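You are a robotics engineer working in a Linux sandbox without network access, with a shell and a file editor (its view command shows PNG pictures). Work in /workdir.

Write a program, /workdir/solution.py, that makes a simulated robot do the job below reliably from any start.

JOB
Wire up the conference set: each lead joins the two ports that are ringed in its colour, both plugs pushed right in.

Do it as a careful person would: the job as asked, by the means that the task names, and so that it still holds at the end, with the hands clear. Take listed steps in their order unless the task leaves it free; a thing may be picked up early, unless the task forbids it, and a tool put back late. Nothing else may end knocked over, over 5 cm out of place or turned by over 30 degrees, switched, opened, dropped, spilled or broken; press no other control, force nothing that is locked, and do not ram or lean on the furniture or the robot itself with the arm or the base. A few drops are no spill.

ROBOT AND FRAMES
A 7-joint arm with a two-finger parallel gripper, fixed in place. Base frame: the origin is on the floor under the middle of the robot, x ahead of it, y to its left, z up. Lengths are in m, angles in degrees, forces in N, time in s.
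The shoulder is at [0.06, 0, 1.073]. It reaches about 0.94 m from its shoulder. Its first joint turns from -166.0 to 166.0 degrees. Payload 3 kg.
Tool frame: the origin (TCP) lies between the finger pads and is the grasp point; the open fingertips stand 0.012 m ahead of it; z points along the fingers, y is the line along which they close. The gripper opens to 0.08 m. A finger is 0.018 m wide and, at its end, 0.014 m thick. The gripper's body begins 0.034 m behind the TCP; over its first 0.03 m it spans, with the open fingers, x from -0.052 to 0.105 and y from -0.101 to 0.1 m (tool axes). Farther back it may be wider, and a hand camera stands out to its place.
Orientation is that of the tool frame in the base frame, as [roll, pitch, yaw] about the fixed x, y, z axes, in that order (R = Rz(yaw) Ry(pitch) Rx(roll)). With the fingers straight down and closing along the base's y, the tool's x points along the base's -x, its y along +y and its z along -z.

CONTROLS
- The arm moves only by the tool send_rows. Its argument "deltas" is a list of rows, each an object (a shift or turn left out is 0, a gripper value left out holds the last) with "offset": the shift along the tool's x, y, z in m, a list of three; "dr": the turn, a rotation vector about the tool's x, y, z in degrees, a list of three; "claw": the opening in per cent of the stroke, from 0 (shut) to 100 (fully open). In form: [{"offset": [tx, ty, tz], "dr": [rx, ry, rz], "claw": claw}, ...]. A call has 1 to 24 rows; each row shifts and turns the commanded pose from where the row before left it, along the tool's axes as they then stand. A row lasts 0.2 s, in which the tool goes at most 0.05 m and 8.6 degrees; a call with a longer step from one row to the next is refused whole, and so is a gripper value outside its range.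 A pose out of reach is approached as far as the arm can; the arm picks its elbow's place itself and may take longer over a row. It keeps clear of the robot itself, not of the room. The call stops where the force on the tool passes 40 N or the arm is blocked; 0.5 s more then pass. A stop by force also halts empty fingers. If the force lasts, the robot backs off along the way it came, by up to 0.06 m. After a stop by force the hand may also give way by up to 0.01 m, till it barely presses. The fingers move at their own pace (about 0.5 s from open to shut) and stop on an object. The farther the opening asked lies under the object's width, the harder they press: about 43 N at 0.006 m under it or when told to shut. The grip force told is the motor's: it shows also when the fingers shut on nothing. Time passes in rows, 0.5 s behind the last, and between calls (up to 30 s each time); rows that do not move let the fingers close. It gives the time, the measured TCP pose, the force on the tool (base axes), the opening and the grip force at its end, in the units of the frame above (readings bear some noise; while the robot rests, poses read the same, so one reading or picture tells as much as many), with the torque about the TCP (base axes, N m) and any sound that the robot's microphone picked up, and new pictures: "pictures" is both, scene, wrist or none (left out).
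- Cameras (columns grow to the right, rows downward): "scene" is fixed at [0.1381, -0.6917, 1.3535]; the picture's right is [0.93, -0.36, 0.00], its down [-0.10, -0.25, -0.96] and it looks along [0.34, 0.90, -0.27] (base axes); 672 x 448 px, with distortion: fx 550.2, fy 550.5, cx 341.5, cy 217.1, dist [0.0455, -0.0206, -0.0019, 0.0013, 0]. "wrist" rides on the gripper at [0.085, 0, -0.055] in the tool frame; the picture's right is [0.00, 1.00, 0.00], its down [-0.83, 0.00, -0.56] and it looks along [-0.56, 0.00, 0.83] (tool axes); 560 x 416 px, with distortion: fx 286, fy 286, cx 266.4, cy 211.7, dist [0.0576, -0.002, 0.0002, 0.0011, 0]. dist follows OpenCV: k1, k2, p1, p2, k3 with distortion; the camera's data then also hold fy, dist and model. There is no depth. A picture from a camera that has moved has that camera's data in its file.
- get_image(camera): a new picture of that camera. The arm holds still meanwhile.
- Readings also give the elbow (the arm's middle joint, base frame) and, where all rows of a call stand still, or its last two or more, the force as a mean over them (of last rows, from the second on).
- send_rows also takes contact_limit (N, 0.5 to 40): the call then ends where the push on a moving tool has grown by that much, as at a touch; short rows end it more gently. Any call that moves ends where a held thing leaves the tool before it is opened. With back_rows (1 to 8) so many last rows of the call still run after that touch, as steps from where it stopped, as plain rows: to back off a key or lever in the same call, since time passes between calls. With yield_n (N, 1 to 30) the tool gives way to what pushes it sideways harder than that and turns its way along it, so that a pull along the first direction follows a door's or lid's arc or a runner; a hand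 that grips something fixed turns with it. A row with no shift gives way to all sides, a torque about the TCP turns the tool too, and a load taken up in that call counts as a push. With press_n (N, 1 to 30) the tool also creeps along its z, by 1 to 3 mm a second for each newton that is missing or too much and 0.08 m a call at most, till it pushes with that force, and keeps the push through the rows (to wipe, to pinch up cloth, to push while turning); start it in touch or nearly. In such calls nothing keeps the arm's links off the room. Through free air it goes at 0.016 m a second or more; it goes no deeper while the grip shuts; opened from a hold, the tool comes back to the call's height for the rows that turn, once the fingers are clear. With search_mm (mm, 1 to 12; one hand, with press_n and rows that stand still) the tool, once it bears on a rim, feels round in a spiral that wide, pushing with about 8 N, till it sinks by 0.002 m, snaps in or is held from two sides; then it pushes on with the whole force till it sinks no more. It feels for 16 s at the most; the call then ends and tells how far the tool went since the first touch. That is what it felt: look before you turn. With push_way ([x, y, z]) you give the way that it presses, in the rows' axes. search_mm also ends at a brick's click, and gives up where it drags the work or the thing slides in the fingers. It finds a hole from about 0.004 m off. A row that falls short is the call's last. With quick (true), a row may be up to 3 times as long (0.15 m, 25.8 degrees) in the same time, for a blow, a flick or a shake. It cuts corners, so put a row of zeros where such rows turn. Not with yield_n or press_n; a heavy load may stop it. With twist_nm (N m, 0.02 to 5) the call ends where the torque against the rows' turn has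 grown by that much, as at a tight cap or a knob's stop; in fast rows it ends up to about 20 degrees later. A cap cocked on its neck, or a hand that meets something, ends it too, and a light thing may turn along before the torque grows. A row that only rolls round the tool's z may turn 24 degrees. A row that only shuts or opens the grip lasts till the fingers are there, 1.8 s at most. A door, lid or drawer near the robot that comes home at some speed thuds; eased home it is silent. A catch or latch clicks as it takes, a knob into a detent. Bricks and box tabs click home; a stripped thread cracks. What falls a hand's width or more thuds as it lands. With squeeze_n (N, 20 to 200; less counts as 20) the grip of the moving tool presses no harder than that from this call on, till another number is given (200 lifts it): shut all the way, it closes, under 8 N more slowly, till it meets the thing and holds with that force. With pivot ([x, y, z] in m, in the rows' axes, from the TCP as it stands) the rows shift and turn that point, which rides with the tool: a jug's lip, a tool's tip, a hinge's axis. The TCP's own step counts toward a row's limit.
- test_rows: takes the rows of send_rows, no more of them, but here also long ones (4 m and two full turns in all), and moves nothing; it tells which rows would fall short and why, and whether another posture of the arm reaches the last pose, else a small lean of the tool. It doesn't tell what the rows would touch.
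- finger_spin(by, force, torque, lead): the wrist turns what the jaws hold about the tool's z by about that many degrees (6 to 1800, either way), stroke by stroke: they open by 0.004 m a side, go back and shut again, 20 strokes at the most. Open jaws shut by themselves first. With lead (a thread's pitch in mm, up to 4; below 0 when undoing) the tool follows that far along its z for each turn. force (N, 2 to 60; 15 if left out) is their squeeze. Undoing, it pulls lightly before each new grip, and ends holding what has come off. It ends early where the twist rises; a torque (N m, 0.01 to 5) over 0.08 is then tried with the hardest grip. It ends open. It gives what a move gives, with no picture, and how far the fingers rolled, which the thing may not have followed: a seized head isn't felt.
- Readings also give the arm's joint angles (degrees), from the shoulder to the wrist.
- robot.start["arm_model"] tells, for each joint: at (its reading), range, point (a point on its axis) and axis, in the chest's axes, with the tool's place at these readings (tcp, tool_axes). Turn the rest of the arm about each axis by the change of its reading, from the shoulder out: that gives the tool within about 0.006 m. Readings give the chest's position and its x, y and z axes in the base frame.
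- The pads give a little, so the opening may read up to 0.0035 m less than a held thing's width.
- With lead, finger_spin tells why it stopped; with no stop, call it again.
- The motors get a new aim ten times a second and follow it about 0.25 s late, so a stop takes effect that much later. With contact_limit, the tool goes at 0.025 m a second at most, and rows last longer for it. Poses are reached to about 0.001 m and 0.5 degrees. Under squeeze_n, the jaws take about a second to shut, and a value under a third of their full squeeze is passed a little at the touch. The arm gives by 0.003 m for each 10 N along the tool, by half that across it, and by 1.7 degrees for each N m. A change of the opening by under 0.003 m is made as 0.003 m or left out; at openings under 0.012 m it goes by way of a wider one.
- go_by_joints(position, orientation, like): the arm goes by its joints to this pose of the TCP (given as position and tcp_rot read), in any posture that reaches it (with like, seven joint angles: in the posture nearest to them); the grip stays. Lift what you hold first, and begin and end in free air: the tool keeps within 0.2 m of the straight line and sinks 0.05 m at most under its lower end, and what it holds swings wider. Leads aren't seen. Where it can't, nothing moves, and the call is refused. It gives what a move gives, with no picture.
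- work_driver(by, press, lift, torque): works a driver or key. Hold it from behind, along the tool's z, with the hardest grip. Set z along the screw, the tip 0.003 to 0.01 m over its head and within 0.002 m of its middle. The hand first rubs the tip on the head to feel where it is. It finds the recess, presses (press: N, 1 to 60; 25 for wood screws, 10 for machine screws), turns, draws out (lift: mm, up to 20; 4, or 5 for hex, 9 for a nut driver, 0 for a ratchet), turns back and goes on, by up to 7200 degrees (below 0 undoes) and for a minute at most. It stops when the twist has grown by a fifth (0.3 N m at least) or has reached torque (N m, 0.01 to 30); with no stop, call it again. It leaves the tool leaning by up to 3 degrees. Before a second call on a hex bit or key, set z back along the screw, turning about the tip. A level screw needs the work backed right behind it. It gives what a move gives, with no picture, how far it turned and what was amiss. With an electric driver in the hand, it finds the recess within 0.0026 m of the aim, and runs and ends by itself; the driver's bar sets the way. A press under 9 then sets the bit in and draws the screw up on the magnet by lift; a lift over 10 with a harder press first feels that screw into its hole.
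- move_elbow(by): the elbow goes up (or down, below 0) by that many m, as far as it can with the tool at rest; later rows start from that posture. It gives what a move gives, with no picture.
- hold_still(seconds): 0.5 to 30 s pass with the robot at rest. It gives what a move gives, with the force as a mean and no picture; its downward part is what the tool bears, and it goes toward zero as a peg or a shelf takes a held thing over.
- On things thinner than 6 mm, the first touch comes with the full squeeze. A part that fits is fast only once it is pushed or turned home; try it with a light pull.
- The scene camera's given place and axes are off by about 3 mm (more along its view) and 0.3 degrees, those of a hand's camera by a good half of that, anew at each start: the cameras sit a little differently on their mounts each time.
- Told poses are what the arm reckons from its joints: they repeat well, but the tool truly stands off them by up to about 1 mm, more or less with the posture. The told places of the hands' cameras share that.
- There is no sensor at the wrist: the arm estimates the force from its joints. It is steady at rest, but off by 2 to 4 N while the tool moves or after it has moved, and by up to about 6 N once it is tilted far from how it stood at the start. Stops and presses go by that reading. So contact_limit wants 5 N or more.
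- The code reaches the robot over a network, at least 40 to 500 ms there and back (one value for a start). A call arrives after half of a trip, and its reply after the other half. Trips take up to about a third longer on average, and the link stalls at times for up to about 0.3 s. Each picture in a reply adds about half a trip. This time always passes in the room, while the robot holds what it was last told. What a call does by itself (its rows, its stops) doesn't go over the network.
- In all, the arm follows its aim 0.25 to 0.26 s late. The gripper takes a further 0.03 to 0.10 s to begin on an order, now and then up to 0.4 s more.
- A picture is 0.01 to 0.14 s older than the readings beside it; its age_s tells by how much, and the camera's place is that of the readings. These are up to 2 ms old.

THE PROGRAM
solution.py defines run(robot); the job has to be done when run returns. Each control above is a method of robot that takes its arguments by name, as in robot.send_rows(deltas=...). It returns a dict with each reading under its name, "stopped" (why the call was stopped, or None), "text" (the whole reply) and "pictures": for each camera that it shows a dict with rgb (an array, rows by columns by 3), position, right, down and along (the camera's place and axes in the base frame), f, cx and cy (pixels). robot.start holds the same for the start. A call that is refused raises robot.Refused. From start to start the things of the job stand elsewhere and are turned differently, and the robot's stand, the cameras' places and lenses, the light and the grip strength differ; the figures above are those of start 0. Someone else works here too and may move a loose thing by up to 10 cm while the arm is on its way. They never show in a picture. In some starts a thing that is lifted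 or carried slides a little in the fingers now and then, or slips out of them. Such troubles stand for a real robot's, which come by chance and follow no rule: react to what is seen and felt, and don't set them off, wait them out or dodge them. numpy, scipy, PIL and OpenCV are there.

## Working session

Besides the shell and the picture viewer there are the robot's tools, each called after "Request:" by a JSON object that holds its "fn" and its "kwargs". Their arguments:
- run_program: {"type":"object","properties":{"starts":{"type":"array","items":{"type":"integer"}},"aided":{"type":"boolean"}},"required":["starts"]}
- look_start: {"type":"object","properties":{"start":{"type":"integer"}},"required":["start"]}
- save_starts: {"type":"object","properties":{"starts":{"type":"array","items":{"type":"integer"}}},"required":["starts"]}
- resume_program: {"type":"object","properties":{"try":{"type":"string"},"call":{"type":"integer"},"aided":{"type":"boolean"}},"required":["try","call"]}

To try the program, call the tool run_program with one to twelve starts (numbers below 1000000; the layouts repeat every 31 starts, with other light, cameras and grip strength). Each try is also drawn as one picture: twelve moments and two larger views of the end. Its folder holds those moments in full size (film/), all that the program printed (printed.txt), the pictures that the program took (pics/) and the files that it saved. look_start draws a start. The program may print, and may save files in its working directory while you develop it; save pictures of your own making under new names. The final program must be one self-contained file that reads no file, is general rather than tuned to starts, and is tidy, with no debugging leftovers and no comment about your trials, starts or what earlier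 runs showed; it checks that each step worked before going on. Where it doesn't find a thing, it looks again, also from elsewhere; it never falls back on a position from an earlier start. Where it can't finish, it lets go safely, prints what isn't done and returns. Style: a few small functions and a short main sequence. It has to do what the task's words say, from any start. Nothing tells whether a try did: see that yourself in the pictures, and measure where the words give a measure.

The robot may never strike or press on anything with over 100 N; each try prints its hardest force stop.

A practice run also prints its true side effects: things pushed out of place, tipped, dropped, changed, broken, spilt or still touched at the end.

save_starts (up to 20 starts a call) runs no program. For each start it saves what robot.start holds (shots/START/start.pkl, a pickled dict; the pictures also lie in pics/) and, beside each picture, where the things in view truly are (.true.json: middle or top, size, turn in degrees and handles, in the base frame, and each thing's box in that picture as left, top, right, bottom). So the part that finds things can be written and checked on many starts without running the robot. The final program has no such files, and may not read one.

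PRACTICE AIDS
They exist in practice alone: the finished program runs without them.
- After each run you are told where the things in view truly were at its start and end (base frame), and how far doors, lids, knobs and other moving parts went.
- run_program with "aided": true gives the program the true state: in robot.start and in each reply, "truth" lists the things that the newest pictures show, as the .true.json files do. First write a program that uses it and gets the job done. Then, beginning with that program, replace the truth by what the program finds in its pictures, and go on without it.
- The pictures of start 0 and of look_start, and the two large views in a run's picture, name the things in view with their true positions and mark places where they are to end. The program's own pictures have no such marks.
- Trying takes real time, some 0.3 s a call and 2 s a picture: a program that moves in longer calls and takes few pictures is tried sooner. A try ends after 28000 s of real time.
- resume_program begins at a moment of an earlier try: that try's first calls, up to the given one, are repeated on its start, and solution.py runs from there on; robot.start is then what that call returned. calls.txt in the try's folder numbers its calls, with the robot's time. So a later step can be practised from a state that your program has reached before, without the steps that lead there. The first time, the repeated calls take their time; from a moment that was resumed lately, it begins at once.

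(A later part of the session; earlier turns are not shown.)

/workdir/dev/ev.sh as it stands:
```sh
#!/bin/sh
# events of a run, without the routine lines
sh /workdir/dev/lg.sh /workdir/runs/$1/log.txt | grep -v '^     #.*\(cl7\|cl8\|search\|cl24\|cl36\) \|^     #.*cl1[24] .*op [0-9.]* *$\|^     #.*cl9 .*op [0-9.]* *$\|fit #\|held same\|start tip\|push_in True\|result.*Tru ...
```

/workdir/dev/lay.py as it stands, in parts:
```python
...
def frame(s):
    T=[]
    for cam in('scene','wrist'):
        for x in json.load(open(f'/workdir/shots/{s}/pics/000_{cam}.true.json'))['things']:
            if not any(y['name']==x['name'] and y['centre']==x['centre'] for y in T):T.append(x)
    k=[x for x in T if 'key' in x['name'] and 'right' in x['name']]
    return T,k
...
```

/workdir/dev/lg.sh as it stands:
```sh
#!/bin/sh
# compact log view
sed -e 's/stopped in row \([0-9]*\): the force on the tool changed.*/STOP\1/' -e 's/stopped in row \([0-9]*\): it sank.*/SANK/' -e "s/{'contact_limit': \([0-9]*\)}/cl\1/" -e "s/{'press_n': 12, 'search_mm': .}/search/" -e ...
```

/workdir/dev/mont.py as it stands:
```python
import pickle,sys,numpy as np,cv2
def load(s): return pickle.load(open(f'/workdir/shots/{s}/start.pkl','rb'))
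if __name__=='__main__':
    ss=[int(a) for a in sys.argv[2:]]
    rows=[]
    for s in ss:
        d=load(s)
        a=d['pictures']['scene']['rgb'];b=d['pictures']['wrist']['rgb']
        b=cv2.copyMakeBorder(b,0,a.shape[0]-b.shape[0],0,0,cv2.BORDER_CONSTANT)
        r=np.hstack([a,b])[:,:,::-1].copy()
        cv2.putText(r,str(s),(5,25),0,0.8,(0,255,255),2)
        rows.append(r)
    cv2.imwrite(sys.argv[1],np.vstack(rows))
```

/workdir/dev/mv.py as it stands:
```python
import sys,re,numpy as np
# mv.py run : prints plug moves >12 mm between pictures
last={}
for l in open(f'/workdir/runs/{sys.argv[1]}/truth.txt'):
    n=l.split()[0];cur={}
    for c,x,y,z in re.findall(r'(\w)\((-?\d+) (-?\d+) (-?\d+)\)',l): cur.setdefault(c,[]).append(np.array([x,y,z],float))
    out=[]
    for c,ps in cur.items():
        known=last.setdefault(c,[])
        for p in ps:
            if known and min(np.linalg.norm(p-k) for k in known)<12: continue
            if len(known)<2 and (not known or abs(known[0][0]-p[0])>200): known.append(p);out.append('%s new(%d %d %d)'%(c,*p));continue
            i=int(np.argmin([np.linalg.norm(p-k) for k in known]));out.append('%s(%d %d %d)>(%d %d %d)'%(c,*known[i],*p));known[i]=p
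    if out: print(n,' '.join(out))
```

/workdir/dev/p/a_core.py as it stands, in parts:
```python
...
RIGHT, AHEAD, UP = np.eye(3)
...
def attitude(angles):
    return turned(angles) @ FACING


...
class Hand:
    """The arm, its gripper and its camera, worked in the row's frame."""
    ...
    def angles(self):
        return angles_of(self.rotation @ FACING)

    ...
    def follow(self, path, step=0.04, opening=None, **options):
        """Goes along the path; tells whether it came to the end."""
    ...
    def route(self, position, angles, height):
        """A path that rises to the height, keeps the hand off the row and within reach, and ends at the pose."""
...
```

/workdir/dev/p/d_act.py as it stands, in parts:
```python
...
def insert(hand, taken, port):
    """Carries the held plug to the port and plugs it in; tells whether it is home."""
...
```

```bash
cd /workdir; sh dev/ev.sh 015_start25 | head -120
```

```text
== connect the yellow port of the hub 2.5  #38 t49
  found #54 (-45.5 -88.8) [91.4] 
  grasp None
  nudge cost 4.04 hook tilt 20 at (-41.5 -69.7 19.4) by (0.0 -81.4 0.0) plan 0
  found #66 (-36.8 -170.5) [104.0] 
  grasp cost 0.29 open 31 at (-37.3 -170.7 14.9) [10.0 0.0 104.0]
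  pick_up True op 17.8 plan 1
== connect the purple port of its device 2.5  #81 t138
  CLEAR yellow (371.9 -88.9)
  nudge cost 1.08 hook tilt 20 at (368.0 -67.1 19.4) by (-15.0 -40.1 0.0) plan 2
  found #101 (218.0 -42.5) [-89.1] 
  grasp None
  nudge cost 1.06 hook tilt 30 at (210.0 -29.1 19.9) by (0.0 -82.7 0.0) plan 3
     #105 cl9 (209.5 -86.4 20.8) F [1.6 -2.5 -0.7] op 0.0  STOP11
  found #113 (212.0 -104.6) [-105.1] 
  grasp cost 0.79 open 21 at (206.7 -104.8 17.8) [10.0 8.0 -105.1]
  pick_up True op 12.3 plan 4
== connect the purple port of the hub 2.5  #127 t229
  found #135 (-43.1 -86.0) [78.1] 
  grasp None
  nudge cost 0.67 hook tilt 20 at (-35.3 -68.7 19.4) by (-15.0 -42.1 0.0) plan 5
  found #147 (-45.2 -123.9) [91.2] 
  grasp cost 0.09 open 25 at (-40.8 -123.9 14.9) [10.0 0.0 91.2]
  pick_up True op 11.9 plan 6
== connect the red port of the hub 2.5  #161 t293
  found #177 (-190.9 -97.1) [-102.9] 
  grasp None
  nudge cost 0.40 hook tilt 20 at (-194.8 -78.5 19.4) by (0.0 -29.7 0.0) plan 7
  found #189 (-198.7 -125.0) [-110.7] 
  grasp cost 0.27 open 25 at (-203.2 -123.3 16.4) [10.0 0.0 -110.7]
  pick_up True op 11.9 plan 8
== connect the green port of the hub 2.5  #203 t370
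  found #211 (-78.0 -183.3) [-115.6] 
  grasp cost 0.09 open 25 at (-82.0 -181.3 14.9) [10.0 0.0 -115.6]
  pick_up False op 24.8 plan 9
  found #219 (-78.1 -183.0) [-115.6] 
  grasp cost 0.09 open 25 at (-82.1 -181.1 14.9) [10.0 0.0 -115.6]
  pick_up False op 24.8 plan 10
  found #227 (-78.1 -183.1) [-115.6] 
  grasp cost 0.09 open 25 at (-82.2 -181.1 14.9) [10.0 0.0 -115.6]
  pick_up False op 24.8 plan 11
  found #235 (-78.0 -183.1) [-115.5] 
  grasp cost 0.09 open 25 at (-82.1 -181.1 14.9) [10.0 0.0 -115.5]
  pick_up False op 24.8 plan 12
  found #243 (-77.8 -183.0) [-115.5] 
  grasp cost 0.09 open 25 at (-81.9 -181.1 14.9) [10.0 0.0 -115.5]
  pick_up False op 24.8 plan 13
  found #251 (-78.1 -183.1) [-115.5] 
  grasp cost 0.09 open 25 at (-82.1 -181.1 14.9) [10.0 0.0 -115.5]
  pick_up False op 24.8 plan 14
== result the green port of the hub False
== connect the blue port of its device 2.5  #253 t461
  found #261 (407.9 -152.2) [-90.5] 
  grasp None
  nudge cost 0.46 hook tilt 20 at (411.9 -133.3 19.4) by (0.0 -17.9 0.0) plan 15
  found #273 (407.8 -168.5) [-91.2] 
  grasp cost 0.09 open 31 at (395.0 -168.3 16.0) [22.0 0.0 -91.2]
  pick_up True op 17.8 plan 16
    held CORRECTED 
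== connect the blue port of the hub 2.5  #288 t540
  found #296 (-58.2 -174.3) [51.3] 
  grasp None
  nudge cost 1.47 drag tilt 0 at (-44.2 -174.3 25.0) by (0.0 41.0 0.0) plan 17
     #300 {'press_n': 6} (-43.5 -132.6 24.9) F [0.6 -6.8 9.1] op 0.0   
  found #308 (-59.2 -148.9) [48.1] 
  grasp cost 0.50 open 24 at (-55.9 -151.9 14.9) [10.0 0.0 48.1]
  pick_up True op 17.8 plan 18
    held CORRECTED 
== connect the yellow port of its device 2.5  #323 t608
  found #331 (379.8 -122.0) [-73.9] 
  grasp cost 1.64 open 24 at (375.5 -123.3 14.9) [10.0 0.0 -73.9]
  pick_up True op 17.8 plan 19
    held CORRECTED 
== connect the red port of its device 2.5  #347 t661
  found #355 (-385.6 -72.8) [70.4] 
  grasp None
  nudge cost 0.49 hook tilt 20 at (-381.8 -53.0 19.4) by (0.0 -35.5 0.0) plan 20
  found #367 (-384.5 -102.2) [85.4] 
  grasp cost 0.34 open 25 at (-375.1 -103.7 17.5) [22.0 -4.0 85.4]
  pick_up True op 12.3 plan 21
    held CORRECTED 
== connect the green port of its device 2.5  #381 t729
  found #389 (-513.7 -137.8) [90.4] 
  grasp cost 0.09 open 25 at (-498.7 -137.7 16.3) [27.0 0.0 90.4]
  pick_up True op 11.9 plan 22
  seated the green port of the hub None 
  seated the purple port of its device (-0.2 -2.7 0.1) CHANGED
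  push_in False tip (0.3 8.0 1.6) set()
== connect the green port of the hub 4  #434 t814
  found #442 (-23.0 -187.7) [-78.9] 
  grasp cost 0.09 open 25 at (-27.4 -188.5 14.9) [10.0 0.0 -78.9]
  pick_up True op 11.9 plan 23
END calls 478 real 946 clock 889 from 18:26:26
```

```bash
cd /workdir; sh dev/ev.sh 015_start16 | tail -60
```

```text
  grasp cost 0.09 open 31 at (5.9 -173.6 14.9) [10.0 0.0 45.6]
  pick_up True op 18.0 plan 9
== connect the yellow port of its device 2.5  #229 t469
  found #237 (415.0 -127.2) [-75.7] 
  grasp cost 1.13 open 24 at (410.6 -128.3 14.9) [10.0 0.0 -75.7]
  pick_up True op 18.0 plan 10
== connect the red port of its device 2.5  #252 t526
  found #260 (-461.8 -9.9) [84.5] 
  grasp None
  nudge None plan 11
== result the red port of its device False
== connect the green port of its device 2.5  #260 t536
  found #268 (-461.8 -68.2) [73.8] 
  grasp None
  nudge cost 0.63 hook tilt 20 at (-450.2 -51.8 19.4) by (0.0 -38.7 0.0) plan 12
  found #280 (-461.3 -104.2) [87.6] 
  grasp cost 0.09 open 25 at (-446.3 -104.8 16.3) [27.0 0.0 87.6]
  pick_up True op 12.2 plan 13
    held CORRECTED 
  seated the red port of its device None 
  seated the red port of the hub None 
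  seated the purple port of its device (-0.5 -3.7 0.1) CHANGED
  push_in False tip (0.6 7.9 0.6) set()
== connect the red port of the hub 4  #325 t639
  found #333 (-87.3 -14.9) [-85.4] 
  grasp None
  nudge None plan 14
== result the red port of the hub False
== connect the red port of its device 4  #333 t649
  found #341 (-461.8 -9.3) [83.7] 
  grasp None
  nudge None plan 15
== result the red port of its device False
  seated the red port of its device None 
  seated the red port of the hub None 
== connect the red port of the hub 8  #361 t681
  found #369 (-87.4 -14.7) [-85.6] 
  grasp None
  nudge None plan 16
== result the red port of the hub False
== connect the red port of its device 8  #369 t691
  found #377 (-462.0 -9.5) [83.4] 
  grasp None
  nudge None plan 17
== result the red port of its device False
  seated the red port of its device None 
  seated the red port of the hub None 
== connect the red port of the hub 8  #397 t722
  found #405 (-87.2 -15.2) [-84.9] 
  grasp None
  nudge None plan 18
== result the red port of the hub False
== connect the red port of its device 8  #405 t733
  found #413 (-461.7 -10.4) [83.7] 
  grasp None
  nudge None plan 19
== result the red port of its device False
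  seated the red port of its device None 
  seated the red port of the hub None 
END calls 434 real 824 clock 766 from 18:26:37
```

```bash
cd /workdir; sed -n 208,216p runs/015_start25/calls.txt | cut -c1-400; ls runs/015_start25 | head -30; head -5 runs/015_start25/log.txt
```

```text
208 376.7 s send_rows
209 376.9 s get_image
210 378.7 s send_rows
211 378.9 s get_image
212 384.4 s send_rows
213 385.6 s send_rows
214 389.4 s send_rows
215 389.6 s get_image
216 391.8 s send_rows
calls.txt
film
film.png
frame.pkl
held_001.pkl
held_002.pkl
held_003.pkl
held_004.pkl
held_005.pkl
held_006.pkl
held_007.pkl
held_008.pkl
held_009.pkl
held_010.pkl
log.txt
pics
plan_000.png
plan_001.png
plan_002.png
plan_003.png
plan_004.png
plan_005.png
plan_006.png
plan_007.png
plan_008.png
plan_009.png
plan_010.png
plan_011.png
plan_012.png
plan_013.png
frame [0.5819 0.3487 0.9268] [0.0 0.0 -48.6] mount (-0.7 0.7 1.9) [-0.0 0.2 -0.0] # 38
g(-364.0 0.0 48.0)[27.0 0.0] r(-238.9 0.0 48.2)[22.0 0.0] g(-130.1 -0.1 48.0)[10.0 0.0] r(-82.0 0.0 47.7)[10.0 0.0] b(-33.9 0.0 47.9)[10.0 0.0] y(14.3 0.0 48.0)[10.0 0.0] p(62.1 -0.1 48.0)[10.0 0.0] b(165.8 0.0 47.9)[22.0 0.0] y(286.2 0.2 47.8)[10.0 0.0] p(406.1 -0.1 47.9)[10.0 0.0]
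== connect the yellow port of the hub 2.5  #38 t49
  found #54 (-45.5 -88.8 6.5) [0.0 0.0 91.4] TRUE-est (-0.7 -1.0 -1.3) pitch 0 yaw 92
  grasp None
```

```bash
cd /workdir; python3 - <<'E'
import pickle,glob
s=pickle.load(open(sorted(glob.glob('shots/*/start.pkl'))[0],'rb'))
print({k:v for k,v in s['arm_model'].items()})
print(s['joint angles'],s['tcp_rot'],s['position'])
E
cat dev/kin.py | head -70; ls shots
```

```text
{'at': [20.06, -35.69, 4.19, 129.29, 2.34, 86.25, 23.04], 'range': [[-164.0, 164.0], [-99.0, 99.0], [-164.0, 164.0], [6.0, 174.0], [-164.0, 164.0], [-33.0, 179.0], [-209.0, 119.0]], 'point': [[0.06, 0.0, 0.0], [0.06, 0.0, 0.0], [-0.1132, -0.0632, 0.2566], [-0.0525, -0.0347, 0.3046], [0.3029, 0.1223, 0.3624], [0.3029, 0.1223, 0.3624], [0.384, 0.157, 0.2555]], 'axis': [[0.0, 0.0, 1.0], [-0.343, 0.9394, 0.0], [-0.5481, -0.2001, 0.8121], [-0.3977, 0.9165, -0.0426], [0.9166, 0.3948, -0.0639], [-0.3957, 0.9184, -0.0019], [0.0022, -0.0011, -1.0]], 'slides': [False, False, False, False, False, False, False], 'tcp': [0.3842, 0.1568, 0.1555], 'tool_axes': [[-1.0, -0.0048, -0.0022], [-0.0048, 1.0, -0.0011], [0.0022, -0.0011, -1.0]]}
[20.1, -35.7, 4.2, 129.3, 2.3, 86.2, 23.0] [-179.9, 0.1, -179.7] [0.3841, 0.1568, 1.2285]
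import numpy as np,pickle
from scipy.spatial.transform import Rotation as Rot
from scipy.optimize import least_squares
from mont import load
def model(s):
    d=load(s);return d['arm_model'],np.array(d['chest position'])
def fk(m,ch,q):
    p=np.array(m['tcp']);R=np.array(m['tool_axes']).T
    for i in range(6,-1,-1):
        Q=Rot.from_rotvec(np.array(m['axis'][i])*np.radians(q[i]-m['at'][i])).as_matrix();c=np.array(m['point'][i])
        p=c+Q@(p-c);R=Q@R
    return p+ch,R
def ik(m,ch,p,R,q0=None):
    lo,hi=np.array(m['range']).T
    q0=np.array(m['at']) if q0 is None else q0
    def res(q):
        a,B=fk(m,ch,q);return np.r_[(a-p)*1e3,np.degrees(Rot.from_matrix(B@R.T).as_rotvec())*5,(q[2])*1e-3]
    s=least_squares(res,q0,bounds=(lo,hi));return s.x,np.linalg.norm(s.fun[:6])
0
1
10
11
12
13
14
15
16
17
18
19
2
20
21
22
23
24
25
26
27
28
29
3
30
4
5
6
7
8
9
```

```bash
cd /workdir; cat > dev/p/t_j7.py <<'E'


def run(robot):
    import pickle
    f=pickle.load(open('/workdir/runs/015_start25/frame.pkl','rb'))
    hand=Hand(robot);hand.origin,hand.axes,hand.mount=f['origin'],f['axes'],f['mount']
    def rep(tag):
        print(tag,(hand.position*1e3).round(1),hand.angles.round(1),hand.reply['joint angles'],hand.reply['stopped'],hand.reply['text'][:200].replace('\n',' | '))
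    rep('start')
    ang=np.array([10,0,-115.6]);pos=np.array([-.082,-.1813,.0149])+0.07*UP-0.02*attitude(ang)[:,2]
    for i in range(3):
        hand.follow(hand.route(pos,ang,0.11),0.045);rep('go')
    for by in (-0.05,-0.05):
        hand.reply=robot.move_elbow(by=by);rep('elbow')
        hand.follow([(pos,ang)]);rep('go')
    for yaw in (-125,-135,-145):
        hand.follow([(pos,[10,0,yaw])]);rep(yaw)
E
cat dev/p/a_core.py dev/p/t_j7.py > solution.py
```

```text
(no output)
```

Request:
{"fn": "resume_program", "kwargs": {"try": "015_start25", "call": 211}}

```text
start 25: the program ran to its end; ended at 392 s after 10 calls; force stops 0; side effects: none; picture: runs/016_start25/film.png
truly, at the start (base frame, m): green lead middle [0.286, 0.478, 0.928]; green plug middle [0.136, 0.645, 0.932], turned 42.0 degrees; green plug middle [0.436, 0.31, 0.932], turned -138.0 degrees; blue lead middle [0.606, 0.097, 0.929]; blue plug middle [0.474, 0.251, 0.932], turned 40.0 degrees; blue plug middle [0.737, -0.057, 0.932], turned -140.0 degrees; red lead middle [0.292, 0.592, 0.929]; red plug middle [0.201, 0.759, 0.932], turned 29.0 degrees; red plug middle [0.383, 0.425, 0.932], turned -151.0 degrees; yellow lead middle [0.642, 0.153, 0.928]; yellow plug middle [0.483, 0.325, 0.932], turned 43.0 degrees; yellow plug middle [0.801, -0.02, 0.932], turned -137.0 degrees; purple lead middle [0.521, 0.355, 0.928]; purple plug middle [0.348, 0.552, 0.932], turned 41.0 degrees; purple plug middle [0.694, 0.157, 0.932], turned -139.0 degrees
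truly, at the end (base frame, m): green lead middle [0.285, 0.476, 0.928]; green plug middle [0.137, 0.644, 0.932], turned 42.0 degrees; green plug middle [0.393, 0.283, 0.932], turned -164.0 degrees; blue lead middle [0.6, 0.091, 0.929]; blue plug middle [0.455, 0.23, 0.932], turned 57.0 degrees; blue plug middle [0.737, -0.058, 0.932], turned -139.0 degrees; red lead middle [0.373, 0.441, 0.942]; red plug middle [0.271, 0.592, 0.932], turned 23.0 degrees; red plug middle [0.517, 0.401, 0.974], turned -48.0 degrees; yellow lead middle [0.588, 0.145, 0.939]; yellow plug middle [0.581, 0.328, 0.974], turned -47.0 degrees; yellow plug middle [0.742, -0.017, 0.932], turned -129.0 degrees; purple lead middle [0.643, 0.105, 0.947]; purple plug middle [0.611, 0.292, 0.974], turned -49.0 degrees; purple plug middle [0.839, 0.034, 0.974], turned -49.0 degrees; white cupboard right key middle [0.471, 0.17, 0.856], turned to 0.0 degrees (shut 0.0, open 90.0)
truly, parts that move: white cupboard right key turns from 0 (shut) to 90 (open) degrees: 0 at the start, 0 to 0 on the way, 0 at the end
, 13.7, 163.1, 137.7, -13.2, 59.9, 118.7] None clock: 385.6 | position: [0.398, 0.2914, 1.0373] | tcp_rot: [-179.2, 8.3, 113.0] | force: [-0.3, -1.6, 1.0] | torque: [0.24, -0.06, 0.0] | opening: 0.0248 | grip_force: 0.0 | joint angles: [-119.1, 13.7, 163.1, 137
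elbow [ -78.9 -175.9  110.5] [   8.3   -0.8 -108.5] [-119.1, 13.7, 163.1, 137.7, -13.2, 59.9, 118.7] None clock: 386.5 | position: [0.3979, 0.2915, 1.0373] | tcp_rot: [-179.2, 8.3, 113.0] | force: [-0.4, -1.5, 0.9] | torque: [0.22, -0.06, 0.01] | opening: 0.0248 | grip_force: 0.0 | joint angles: [-119.1, 13.7, 163.1, 1
go [ -78.9 -175.9  110.5] [   8.3   -0.8 -108.5] [-119.1, 13.7, 163.1, 137.7, -13.2, 59.9, 118.7] None clock: 387.4 | position: [0.3979, 0.2915, 1.0373] | tcp_rot: [-179.2, 8.3, 113.0] | force: [-0.3, -1.5, 0.9] | torque: [0.22, -0.06, 0.02] | opening: 0.0248 | grip_force: 0.0 | joint angles: [-119.1, 13.7, 163.1, 1
elbow [ -78.9 -175.9  110.5] [   8.3   -0.8 -108.5] [-119.1, 13.7, 163.1, 137.7, -13.2, 59.9, 118.7] None clock: 388.5 | position: [0.3979, 0.2915, 1.0373] | tcp_rot: [-179.2, 8.3, 113.0] | force: [-0.2, -1.6, 0.8] | torque: [0.22, -0.07, 0.0] | opening: 0.0248 | grip_force: 0.0 | joint angles: [-119.1, 13.7, 163.1, 13
go [ -78.  -175.   110.6] [   8.3   -0.8 -109. ] [-119.1, 13.5, 163.0, 137.5, -13.1, 60.0, 119.0] None clock: 389.4 | position: [0.3991, 0.2914, 1.0374] | tcp_rot: [-179.2, 8.3, 112.5] | force: [-1.7, -0.4, -0.2] | torque: [0.22, 0.0, 0.01] | opening: 0.0248 | grip_force: 0.1 | joint angles: [-119.1, 13.5, 163.0, 13
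-125 [ -78.1 -174.8  109.5] [   8.1   -1.2 -109.5] [-119.0, 13.2, 162.8, 137.2, -12.6, 60.3, 119.1] None clock: 390.2 | position: [0.3992, 0.2917, 1.0363] | tcp_rot: [-178.8, 8.1, 112.1] | force: [0.0, 0.5, 1.1] | torque: [-0.07, 0.09, -0.14] | opening: 0.0248 | grip_force: 0.2 | joint angles: [-119.0, 13.2, 162.8, 13
-135 [ -76.7 -174.8  109.5] [   8.1   -1.2 -109.5] [-119.1, 13.2, 162.6, 137.2, -12.6, 60.3, 118.9] None clock: 391.2 | position: [0.4001, 0.2906, 1.0363] | tcp_rot: [-178.8, 8.1, 112.1] | force: [0.5, 0.2, 1.8] | torque: [-0.05, 0.27, -0.17] | opening: 0.0248 | grip_force: 0.0 | joint angles: [-119.1, 13.2, 162.6, 13
-145 [ -75.7 -173.7  109.9] [   8.    -1.5 -110.3] [-119.1, 12.9, 162.4, 136.8, -12.2, 60.6, 119.3] None clock: 392.0 | position: [0.4016, 0.2906, 1.0367] | tcp_rot: [-178.5, 8.0, 111.3] | force: [-0.4, 0.9, 0.8] | torque: [-0.03, 0.07, -0.18] | opening: 0.0248 | grip_force: 0.2 | joint angles: [-119.1, 12.9, 162.4, 1
```

```bash
cd /workdir; ls runs/015_start16/pics | sed -n 60,100p | tr '\n' ' '; cat dev/tile.py; python3 dev/tile.py viz/a.png 2 1 - runs/015_start16/plan_011.png runs/015_start16/plan_014.png; sh dev/ev.sh 015_start16 | head -42
```

```text
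071_wrist.png 084_wrist.json 084_wrist.png 086_wrist.json 086_wrist.png 089_wrist.json 089_wrist.png 091_wrist.json 091_wrist.png 101_wrist.json 101_wrist.png 103_wrist.json 103_wrist.png 106_wrist.json 106_wrist.png 109_wrist.json 109_wrist.png 115_wrist.json 115_wrist.png 126_wrist.json 126_wrist.png 129_wrist.json 129_wrist.png 131_wrist.json 131_wrist.png 133_wrist.json 133_wrist.png 142_wrist.json 142_wrist.png 145_wrist.json 145_wrist.png 147_wrist.json 147_wrist.png 149_wrist.json 149_wrist.png 155_wrist.json 155_wrist.png 167_wrist.json 167_wrist.png 169_wrist.json 169_wrist.png import sys,cv2,numpy as np
# tile.py out cols scale [crop x0,y0,x1,y1 | -] files...
out,cols,sc,crop=sys.argv[1],int(sys.argv[2]),float(sys.argv[3]),sys.argv[4]
ims=[]
for f in sys.argv[5:]:
    a=cv2.imread(f)
    if crop!='-':
        x0,y0,x1,y1=map(int,crop.split(','));a=a[y0:y1,x0:x1]
    a=cv2.resize(a,None,fx=sc,fy=sc,interpolation=cv2.INTER_CUBIC if sc>1 else cv2.INTER_AREA)
    cv2.putText(a,f.split('/')[-1][:-4],(3,14),0,0.5,(0,255,255),1)
    ims.append(a)
h=max(a.shape[0] for a in ims);w=max(a.shape[1] for a in ims)
ims=[cv2.copyMakeBorder(a,0,h-a.shape[0],0,w-a.shape[1],0) for a in ims]
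while len(ims)%cols: ims.append(ims[0]*0)
cv2.imwrite(out,np.vstack([np.hstack(ims[i:i+cols]) for i in range(0,len(ims),cols)]))
== connect the yellow port of the hub 2.5  #36 t48
  found #52 (11.9 -106.2) [88.0] 
  grasp cost 0.09 open 31 at (16.4 -106.4 14.9) [10.0 0.0 88.0]
  pick_up True op 18.0 plan 0
== connect the purple port of its device 2.5  #67 t109
  found #75 (209.1 -68.2) [-93.7] 
  grasp None
  nudge cost 0.57 hook tilt 20 at (205.1 -51.5 19.4) by (0.0 -57.4 0.0) plan 1
  found #87 (198.1 -125.8) [-111.6] 
  grasp cost 0.29 open 25 at (195.3 -124.7 16.3) [27.0 0.0 -111.6]
  pick_up True op 12.2 plan 2
== connect the purple port of the hub 2.5  #102 t192
  found #110 (-11.0 -93.3) [82.4] 
  grasp None
  nudge cost 0.43 hook tilt 20 at (-7.0 -75.8 19.4) by (0.0 -33.9 0.0) plan 3
  found #122 (-8.7 -123.1) [90.8] 
  grasp cost 0.09 open 25 at (-4.3 -123.1 14.9) [10.0 0.0 90.8]
  pick_up True op 12.2 plan 4
== connect the red port of the hub 2.5  #137 t270
  found #153 (-87.4 -14.7) [-84.8] 
  grasp None
  nudge None plan 5
== result the red port of the hub False
== connect the green port of the hub 2.5  #153 t292
  CLEAR red (-87.3 -14.5)
  nudge None plan 6
  found #165 (-81.9 -138.3) [-100.2] 
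  grasp cost 0.09 open 25 at (-86.3 -137.5 14.9) [10.0 0.0 -100.2]
  pick_up True op 12.2 plan 7
    held CORRECTED 
== connect the blue port of its device 2.5  #181 t350
  found #189 (456.2 -169.4) [-89.8] 
  grasp cost 0.09 open 31 at (443.4 -169.5 16.0) [22.0 0.0 -89.8]
  pick_up True op 18.0 plan 8
== connect the blue port of the hub 2.5  #206 t413
  found #214 (2.7 -170.5) [45.6] 
  grasp cost 0.09 open 31 at (5.9 -173.6 14.9) [10.0 0.0 45.6]
  pick_up True op 18.0 plan 9
== connect the yellow port of its device 2.5  #229 t469
  found #237 (415.0 -127.2) [-75.7] 
  grasp cost 1.13 open 24 at (410.6 -128.3 14.9) [10.0 0.0 -75.7]
  pick_up True op 18.0 plan 10
```

View /workdir/viz/a.png

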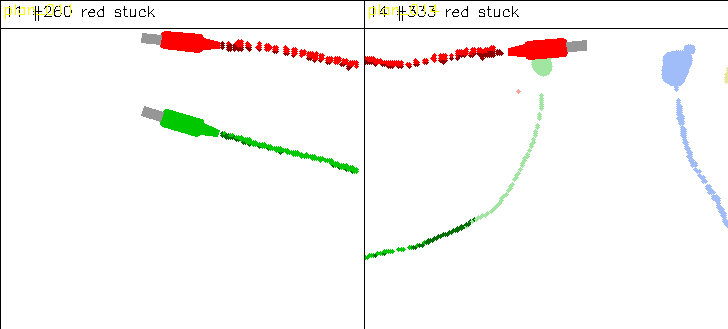

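```bash
cd /workdir; ls runs/015_start16/pics | grep -v json | tr '\n' ' ' | cut -c1-2000 | sed 's/_wrist.png//g'; ls shots/16/pics shots/16; python3 dev/tile.py viz/a.png 2 1 - shots/16/pics/*scene.png runs/015_start16/pics/255_wrist.png runs/015_start16/pics/257_wrist.png runs/015_start16/pics/149_wrist.png
```

```text
000_scene.png 000 002 005 007 010 012 015 017 019 022 024 026 029 031 033 036 038 041 043 046 048 050 053 055 058 060 062 065 071 084 086 089 091 101 103 106 109 115 126 129 131 133 142 145 147 149 155 167 169 172 174 176 178 180 182 185 187 189 191 193 195 198 203 216 218 220 222 224 230 244 246 248 250 252 258 269 271 273 275 277 283 294 296 298 300 302 304 306 308 317 319 321 323 329 338 340 342 344 346 348 350 352 355 357 368 370 372 374 376 379 381 383 385 387 389 391 393 395 397 399 401 403 405 407 409 412 414 416 418 420 422 424 426 428 430 432 434 436 438 440 442 445_wrist.pn
shots/16:
pics
start.pkl

shots/16/pics:
000_scene.json
000_scene.png
000_scene.true.json
000_wrist.json
000_wrist.png
000_wrist.true.json[ WARN:0@0.020] global loadsave.cpp:275 findDecoder imread_('runs/015_start16/pics/255_wrist.png'): can't open/read file: check file path/integrity
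Traceback (most recent call last):
  File "/workdir/dev/tile.py", line 9, in <module>
    a=cv2.resize(a,None,fx=sc,fy=sc,interpolation=cv2.INTER_CUBIC if sc>1 else cv2.INTER_AREA)
cv2.error: OpenCV(4.12.0) /io/opencv/modules/imgproc/src/resize.cpp:4208: error: (-215:Assertion failed) !ssize.empty() in function 'resize'
```

```bash
cd /workdir; P=runs/015_start16/pics; python3 dev/tile.py viz/a.png 2 1 - shots/16/pics/000_scene.png $P/244_wrist.png $P/246_wrist.png $P/149_wrist.png
```

```text
(no output)
```

View /workdir/viz/a.png

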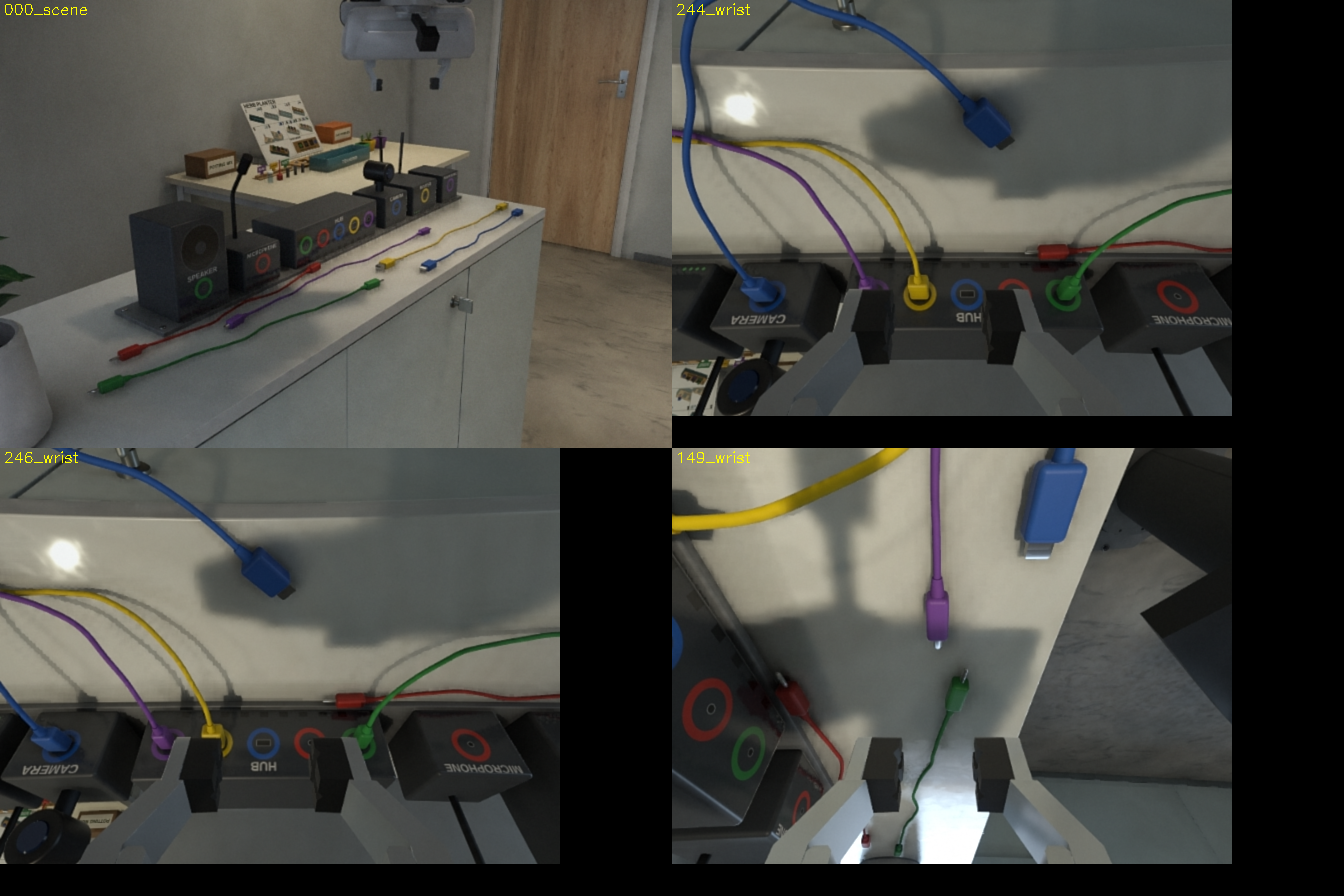

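```bash
cd /workdir; python3 dev/mv.py 015_start16 | head -30; cat dev/lay.py | head -40
```

```text
#32 g new(-522 -57 5) g new(-80 -137 5) b new(51 -170 5) b new(456 -167 5) r new(-465 -9 5) r new(-85 -13 5) y new(10 -105 5) y new(479 -120 5) p new(-315 -55 5) p new(209 -67 5)
#59 y(10 -105 5)>(19 -52 72) y(479 -120 5)>(414 -127 5)
#69 y(19 -52 72)>(53 -14 47)
#83 p(209 -67 5)>(198 -126 5)
#94 p(198 -126 5)>(-45 -90 5) p(-45 -90 5)>(411 -48 72)
#104 p(-315 -55 5)>(-11 -93 5) p(411 -48 72)>(444 -16 48)
#118 p(-11 -93 5)>(-9 -123 5)
#129 p(-9 -123 5)>(68 -49 71)
#139 p(68 -49 71)>(102 -15 48)
#172 g(-522 -57 5)>(-494 -62 5) g(-80 -137 5)>(-124 -50 73)
#183 g(-494 -62 5)>(-464 -68 5) g(-124 -50 73)>(-91 -13 47)
#196 b(51 -170 5)>(3 -170 6) b(3 -170 6)>(171 -49 73)
#208 b(171 -49 73)>(3 -170 5) b(3 -170 5)>(206 -15 47)
#210 b(206 -15 47)>(3 -170 5) b(3 -170 5)>(206 -15 47)
#212 b(206 -15 47)>(3 -170 5) b(3 -170 5)>(206 -15 47)
#214 b(206 -15 47)>(3 -170 5) b(3 -170 5)>(206 -15 47)
#216 b(206 -15 47)>(3 -170 5) b(3 -170 5)>(206 -15 47)
#221 b(206 -15 47)>(-29 -49 72) b(-29 -49 72)>(205 -16 47)
#231 b(205 -16 47)>(6 -16 48) b(6 -16 48)>(205 -16 47)
#233 b(205 -16 47)>(6 -16 48) b(6 -16 48)>(205 -16 47)
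#235 b(205 -16 47)>(6 -16 48) b(6 -16 48)>(205 -16 47)
#237 b(205 -16 47)>(6 -16 48) b(6 -16 48)>(205 -16 47)
#239 b(205 -16 47)>(6 -16 48) b(6 -16 48)>(205 -16 47)
#244 b(205 -16 47)>(6 -16 48) b(6 -16 48)>(205 -15 47) y(414 -127 5)>(291 -50 70)
#254 b(205 -15 47)>(6 -16 48) b(6 -16 48)>(205 -15 47) y(291 -50 70)>(325 -13 47)
#256 b(205 -15 47)>(6 -16 48) b(6 -16 48)>(205 -15 47)
#258 b(205 -15 47)>(6 -16 48) b(6 -16 48)>(205 -15 47)
#260 b(205 -15 47)>(6 -16 48) b(6 -16 48)>(205 -15 47)
#262 b(205 -15 47)>(6 -16 48) b(6 -16 48)>(205 -15 47)
#264 b(205 -15 47)>(6 -16 48) b(6 -16 48)>(205 -15 47)
import json,numpy as np
TIP=dict(g=.014,r=.014,b=.009,y=.013,p=.010)
def frame(s):
    T=[]
    for cam in('scene','wrist'):
        for x in json.load(open(f'/workdir/shots/{s}/pics/000_{cam}.true.json'))['things']:
            if not any(y['name']==x['name'] and y['centre']==x['centre'] for y in T):T.append(x)
    k=[x for x in T if 'key' in x['name'] and 'right' in x['name']]
    return T,k
if __name__=='__main__':
  for s in range(31):
    T,k=frame(s)
    if not k: print(s,'no key',[x['name'] for x in T if 'plug' not in x['name'] and 'lead' not in x['name']]);continue
    o=np.array(k[0]['pivot']);v=np.array([.7506,.6608,0]);u=np.array([v[1],-v[0],0])
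    out=[]
    for c in 'grbyp':
        P=sorted([x for x in T if x['name'][0]==c and 'plug' in x['name']],key=lambda x:(np.array(x['centre'])-o)@u)
        for x in P:
            p=np.array(x['centre'])-o
            out.append('%s%4d,%3d,%3d'%(c,p@u*1e3,199.5-p@v*1e3,(x['yaw']+90-41.4+180)%360-180))
    print('%2d'%s,np.round(o[:2],2),k[0]['axis'][:2],'|'.join(out))
```

```bash
cd /workdir; python3 dev/lay.py | python3 -c "
import sys,re
for l in sys.stdin:
    m=re.findall(r'([grbyp])\s*(-?\d+),\s*(-?\d+),\s*(-?\d+)',l)
    print(l[:2],len(m),' '.join('%s(%s,%s,%s)'%x for x in m if int(x[2])<52))
"
```

```text
 0 10 p(-242,42,90)
1  0 
2  0 
3  0 
 4 10 p(-245,34,85)
 5 10 y(-214,34,82)
6  0 
 7 10 p(-390,42,86)
 8 10 b(336,50,-71)
 9 10 p(-421,28,87) p(103,49,-90)
10 0 
11 0 
12 10 r(-625,28,88) r(-245,35,-91) b(-37,33,88) b(366,41,-91) p(100,18,-75)
13 0 
14 0 
15 0 
16 10 r(-564,10,85) r(-184,14,-86)
17 0 
18 0 
19 10 r(-215,38,-84) p(-334,36,81) p(189,33,-88)
20 10 r(-592,-7,73) p(-354,40,89) p(169,42,-90)
21 0 
22 10 r(-630,45,82) p(128,51,-89)
23 10 p(-483,38,89) p(42,40,-90)
24 0 
25 0 
26 0 
27 0 
28 0 
29 0 
30 0 
```

```bash
cd /workdir; cat > dev/lay2.py <<'E'
import sys,glob,pickle,numpy as np
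sys.path.insert(0,'/workdir/dev');from lay import frame
for s in range(31):
    T,k=frame(s);fs=sorted(glob.glob(f'/workdir/runs/*_start{s}/frame.pkl'))
    if not fs: print(s,'no frame');continue
    f=pickle.load(open(fs[-1],'rb'));hp=[p for p in f['ports'] if p['colour']=='purple' and p['on_hub']][0]['centre'][0]
    out=[]
    for x in T:
        if x['name'].endswith(' plug'):
            p=(np.array(x['centre'])-f['origin'])@f['axes']*1e3
            if p[1]>-48: out.append('%s(%.0f,%.0f,%.0f)'%(x['name'][0],p[0]-hp*1e3,p[1],(x['yaw']+48.6+180)%360-180))
    print(s,fs[-1][14:17],' '.join(out))
E
python3 dev/lay2.py
```

```text
0 011 p(-243,-42,91)
1 012 r(-593,1,77)
2 012 r(-616,-43,84) p(-303,-37,86)
3 014 
4 014 p(-246,-34,86)
5 014 y(-216,-35,83)
6 014 
7 012 p(-392,-41,87)
8 015 
9 014 p(-421,-30,88)
10 012 y(-137,-37,91) p(233,-38,-84)
11 014 y(337,-39,-83)
12 015 b(-38,-34,89) b(367,-43,-91) r(-626,-27,89) r(-246,-35,-91) p(100,-20,-75)
13 014 r(-218,-31,-76) p(-340,-42,90)
14 014 p(-340,-44,91) p(186,-40,-89)
15 015 
16 015 r(-567,-10,86) r(-187,-14,-86)
17 015 
18 015 r(-632,-33,82)
19 015 r(-216,-39,-84) p(-336,-37,82) p(189,-36,-88)
20 015 r(-592,8,74) p(-355,-41,90) p(169,-44,-90)
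21 015 
22 015 r(-633,-45,83)
23 015 p(-485,-39,90) p(41,-41,-90)
24 014 r(-640,-21,78) y(-193,-23,57) p(-392,-43,90)
25 015 r(-622,-14,78) p(-369,-41,90) p(156,-43,-90)
26 no frame
27 no frame
28 no frame
29 no frame
30 no frame
```

```bash
cd /workdir; sh dev/ev.sh 015_start19 | head -100
```

```text
== connect the yellow port of the hub 2.5  #36 t42
  found #52 (-198.4 -87.9) [86.5] 
  grasp None
  nudge cost 0.91 hook tilt 20 at (-194.4 -68.6 19.4) by (15.0 -37.8 0.0) plan 0
  found #64 (-197.0 -122.8) [93.2] 
  grasp cost 1.27 open 31 at (-184.0 -122.1 19.0) [22.0 0.0 93.2]
  pick_up True op 17.8 plan 1
== connect the purple port of its device 2.5  #78 t126
  found #86 (101.3 -35.3) [-87.7] 
  grasp None
  nudge cost 1.33 hook tilt 30 at (97.3 -25.2 19.9) by (0.0 -86.6 0.0) plan 2
     #90 cl9 (97.5 -97.6 20.9) F [2.8 0.1 1.1] op 0.0  STOP14
  found #98 (95.3 -117.0) [-104.7] 
  grasp cost 0.34 open 25 at (86.6 -115.6 17.8) [27.0 4.0 -104.7]
  pick_up True op 12.1 plan 3
  push_in False tip (1.3 2.6 1.1) set()
  push_in False tip (1.1 2.5 1.0) set()
  push_in False tip (1.0 2.8 1.0) set()
  found #147 (102.0 -112.7) [-41.4] 
  grasp cost 0.27 open 25 at (96.2 -119.2 17.8) [27.0 0.0 -41.4]
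  pick_up True op 12.0 plan 4
    held NONE 
  found #170 (102.2 -114.0 8.4) [-5.0 0.0 -24.2] 
  grasp cost 0.09 open 25 at (99.3 -120.5 18.8) [22.0 0.0 -24.2]
  pick_up True op 12.0 plan 5
== connect the purple port of the hub 2.5  #187 t354
  found #195 (-219.3 -58.8 8.0) [-1.9 0.0 67.0] 
== connect the red port of the hub 2.5 FIRST #195 t362
  CLEAR purple (-219.0 -59.0 8.4)
  nudge cost 0.87 hook tilt 20 at (-215.4 -38.5 19.4) by (0.0 -50.2 0.0) plan 6
  CLEAR purple (-206.1 -97.3 9.0)
  nudge cost 1.56 drag tilt 0 at (-206.1 -97.3 27.5) by (-16.5 -3.0 0.0) plan 7
     #217 {'press_n': 6} (-222.4 -99.4 24.7) F [4.1 1.0 4.7] op 0.0   
  CLEAR purple (-209.6 -96.7 8.0)
  nudge cost 1.66 drag tilt 0 at (-209.6 -96.7 26.5) by (-16.5 -3.6 0.0) plan 8
     #229 {'press_n': 6} (-224.9 -98.9 24.6) F [3.9 2.6 6.9] op 0.0   
  found #241 (-157.3 -84.5) [-59.6] 
  grasp cost 2.53 open 18 at (-163.3 -90.0 18.9) [22.0 8.0 -59.6]
  nudge cost 1.80 hook tilt 20 at (-164.2 -62.9 19.4) by (0.0 -28.3 0.0) plan 9
  found #253 (-150.0 -103.3) [-76.0] 
  grasp cost 1.97 open 18 at (-149.6 -103.9 16.4) [10.0 4.0 -76.0]
  pick_up True op 12.0 plan 10
    held CORRECTED 
  found #273 (-204.7 -115.7) [98.0] 
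  grasp cost 1.83 open 18 at (-191.7 -113.9 19.0) [22.0 -0.0 98.0]
  pick_up True op 12.0 plan 11
  push_in False tip (1.3 6.1 2.7) set()
  push_in False tip (2.2 8.5 7.1) set()
    held CORRECTED 
  push_in False tip (1.5 8.7 2.2) set()
  found #318 (-200.4 -114.3) [72.8] 
  grasp None
  nudge cost 1.99 drag tilt 0 at (-200.4 -114.3 25.0) by (16.5 0.0 0.0) plan 12
     #322 {'press_n': 6} (-184.9 -114.2 24.6) F [-2.6 1.9 5.2] op 0.0   
  found #330 (-191.0 -112.8) [67.5] 
  grasp cost 0.69 open 18 at (-186.9 -115.3 16.4) [10.0 -4.0 67.5]
  pick_up True op 12.2 plan 13
== connect the green port of the hub 2.5  #346 t677
  found #360 (-226.0 -142.4) [-88.9] 
  grasp cost 0.09 open 25 at (-230.5 -142.4 14.9) [10.0 0.0 -88.9]
  pick_up True op 12.0 plan 14
== connect the blue port of its device 2.5  #375 t726
  found #383 (270.6 -156.3) [-89.7] 
  grasp cost 0.09 open 31 at (257.7 -156.4 16.0) [22.0 -0.0 -89.7]
  pick_up True op 17.9 plan 15
  push_in False tip (1.8 4.9 4.7) set()
    held CORRECTED 
== connect the blue port of the hub 2.5  #410 t827
  found #418 (-185.1 -156.3) [37.6] 
  grasp cost 0.09 open 31 at (-182.3 -159.9 14.9) [10.0 -0.0 37.6]
  pick_up True op 17.9 plan 16
== connect the yellow port of its device 2.5  #433 t870
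  found #441 (229.9 -115.5) [-70.9] 
  grasp cost 0.09 open 31 at (225.7 -116.9 14.9) [10.0 -0.0 -70.9]
  pick_up True op 17.9 plan 17
== connect the red port of its device 2.5  #457 t920
  found #465 (-521.3 -81.7) [68.6] 
  grasp None
  nudge cost 0.39 hook tilt 20 at (-517.6 -61.6 19.4) by (0.0 -27.0 0.0) plan 18
  found #477 (-523.5 -104.1) [78.4] 
  grasp cost 0.09 open 25 at (-514.8 -105.8 16.0) [22.0 0.0 78.4]
  pick_up True op 12.0 plan 19
== connect the green port of its device 2.5  #492 t986
  found #500 (-605.2 -149.3) [78.3] 
  grasp cost 0.09 open 25 at (-590.5 -152.3 16.3) [27.0 0.0 78.3]
  pick_up True op 12.0 plan 20
END calls 535 real 1394 clock 1047 from 18:26:53
```

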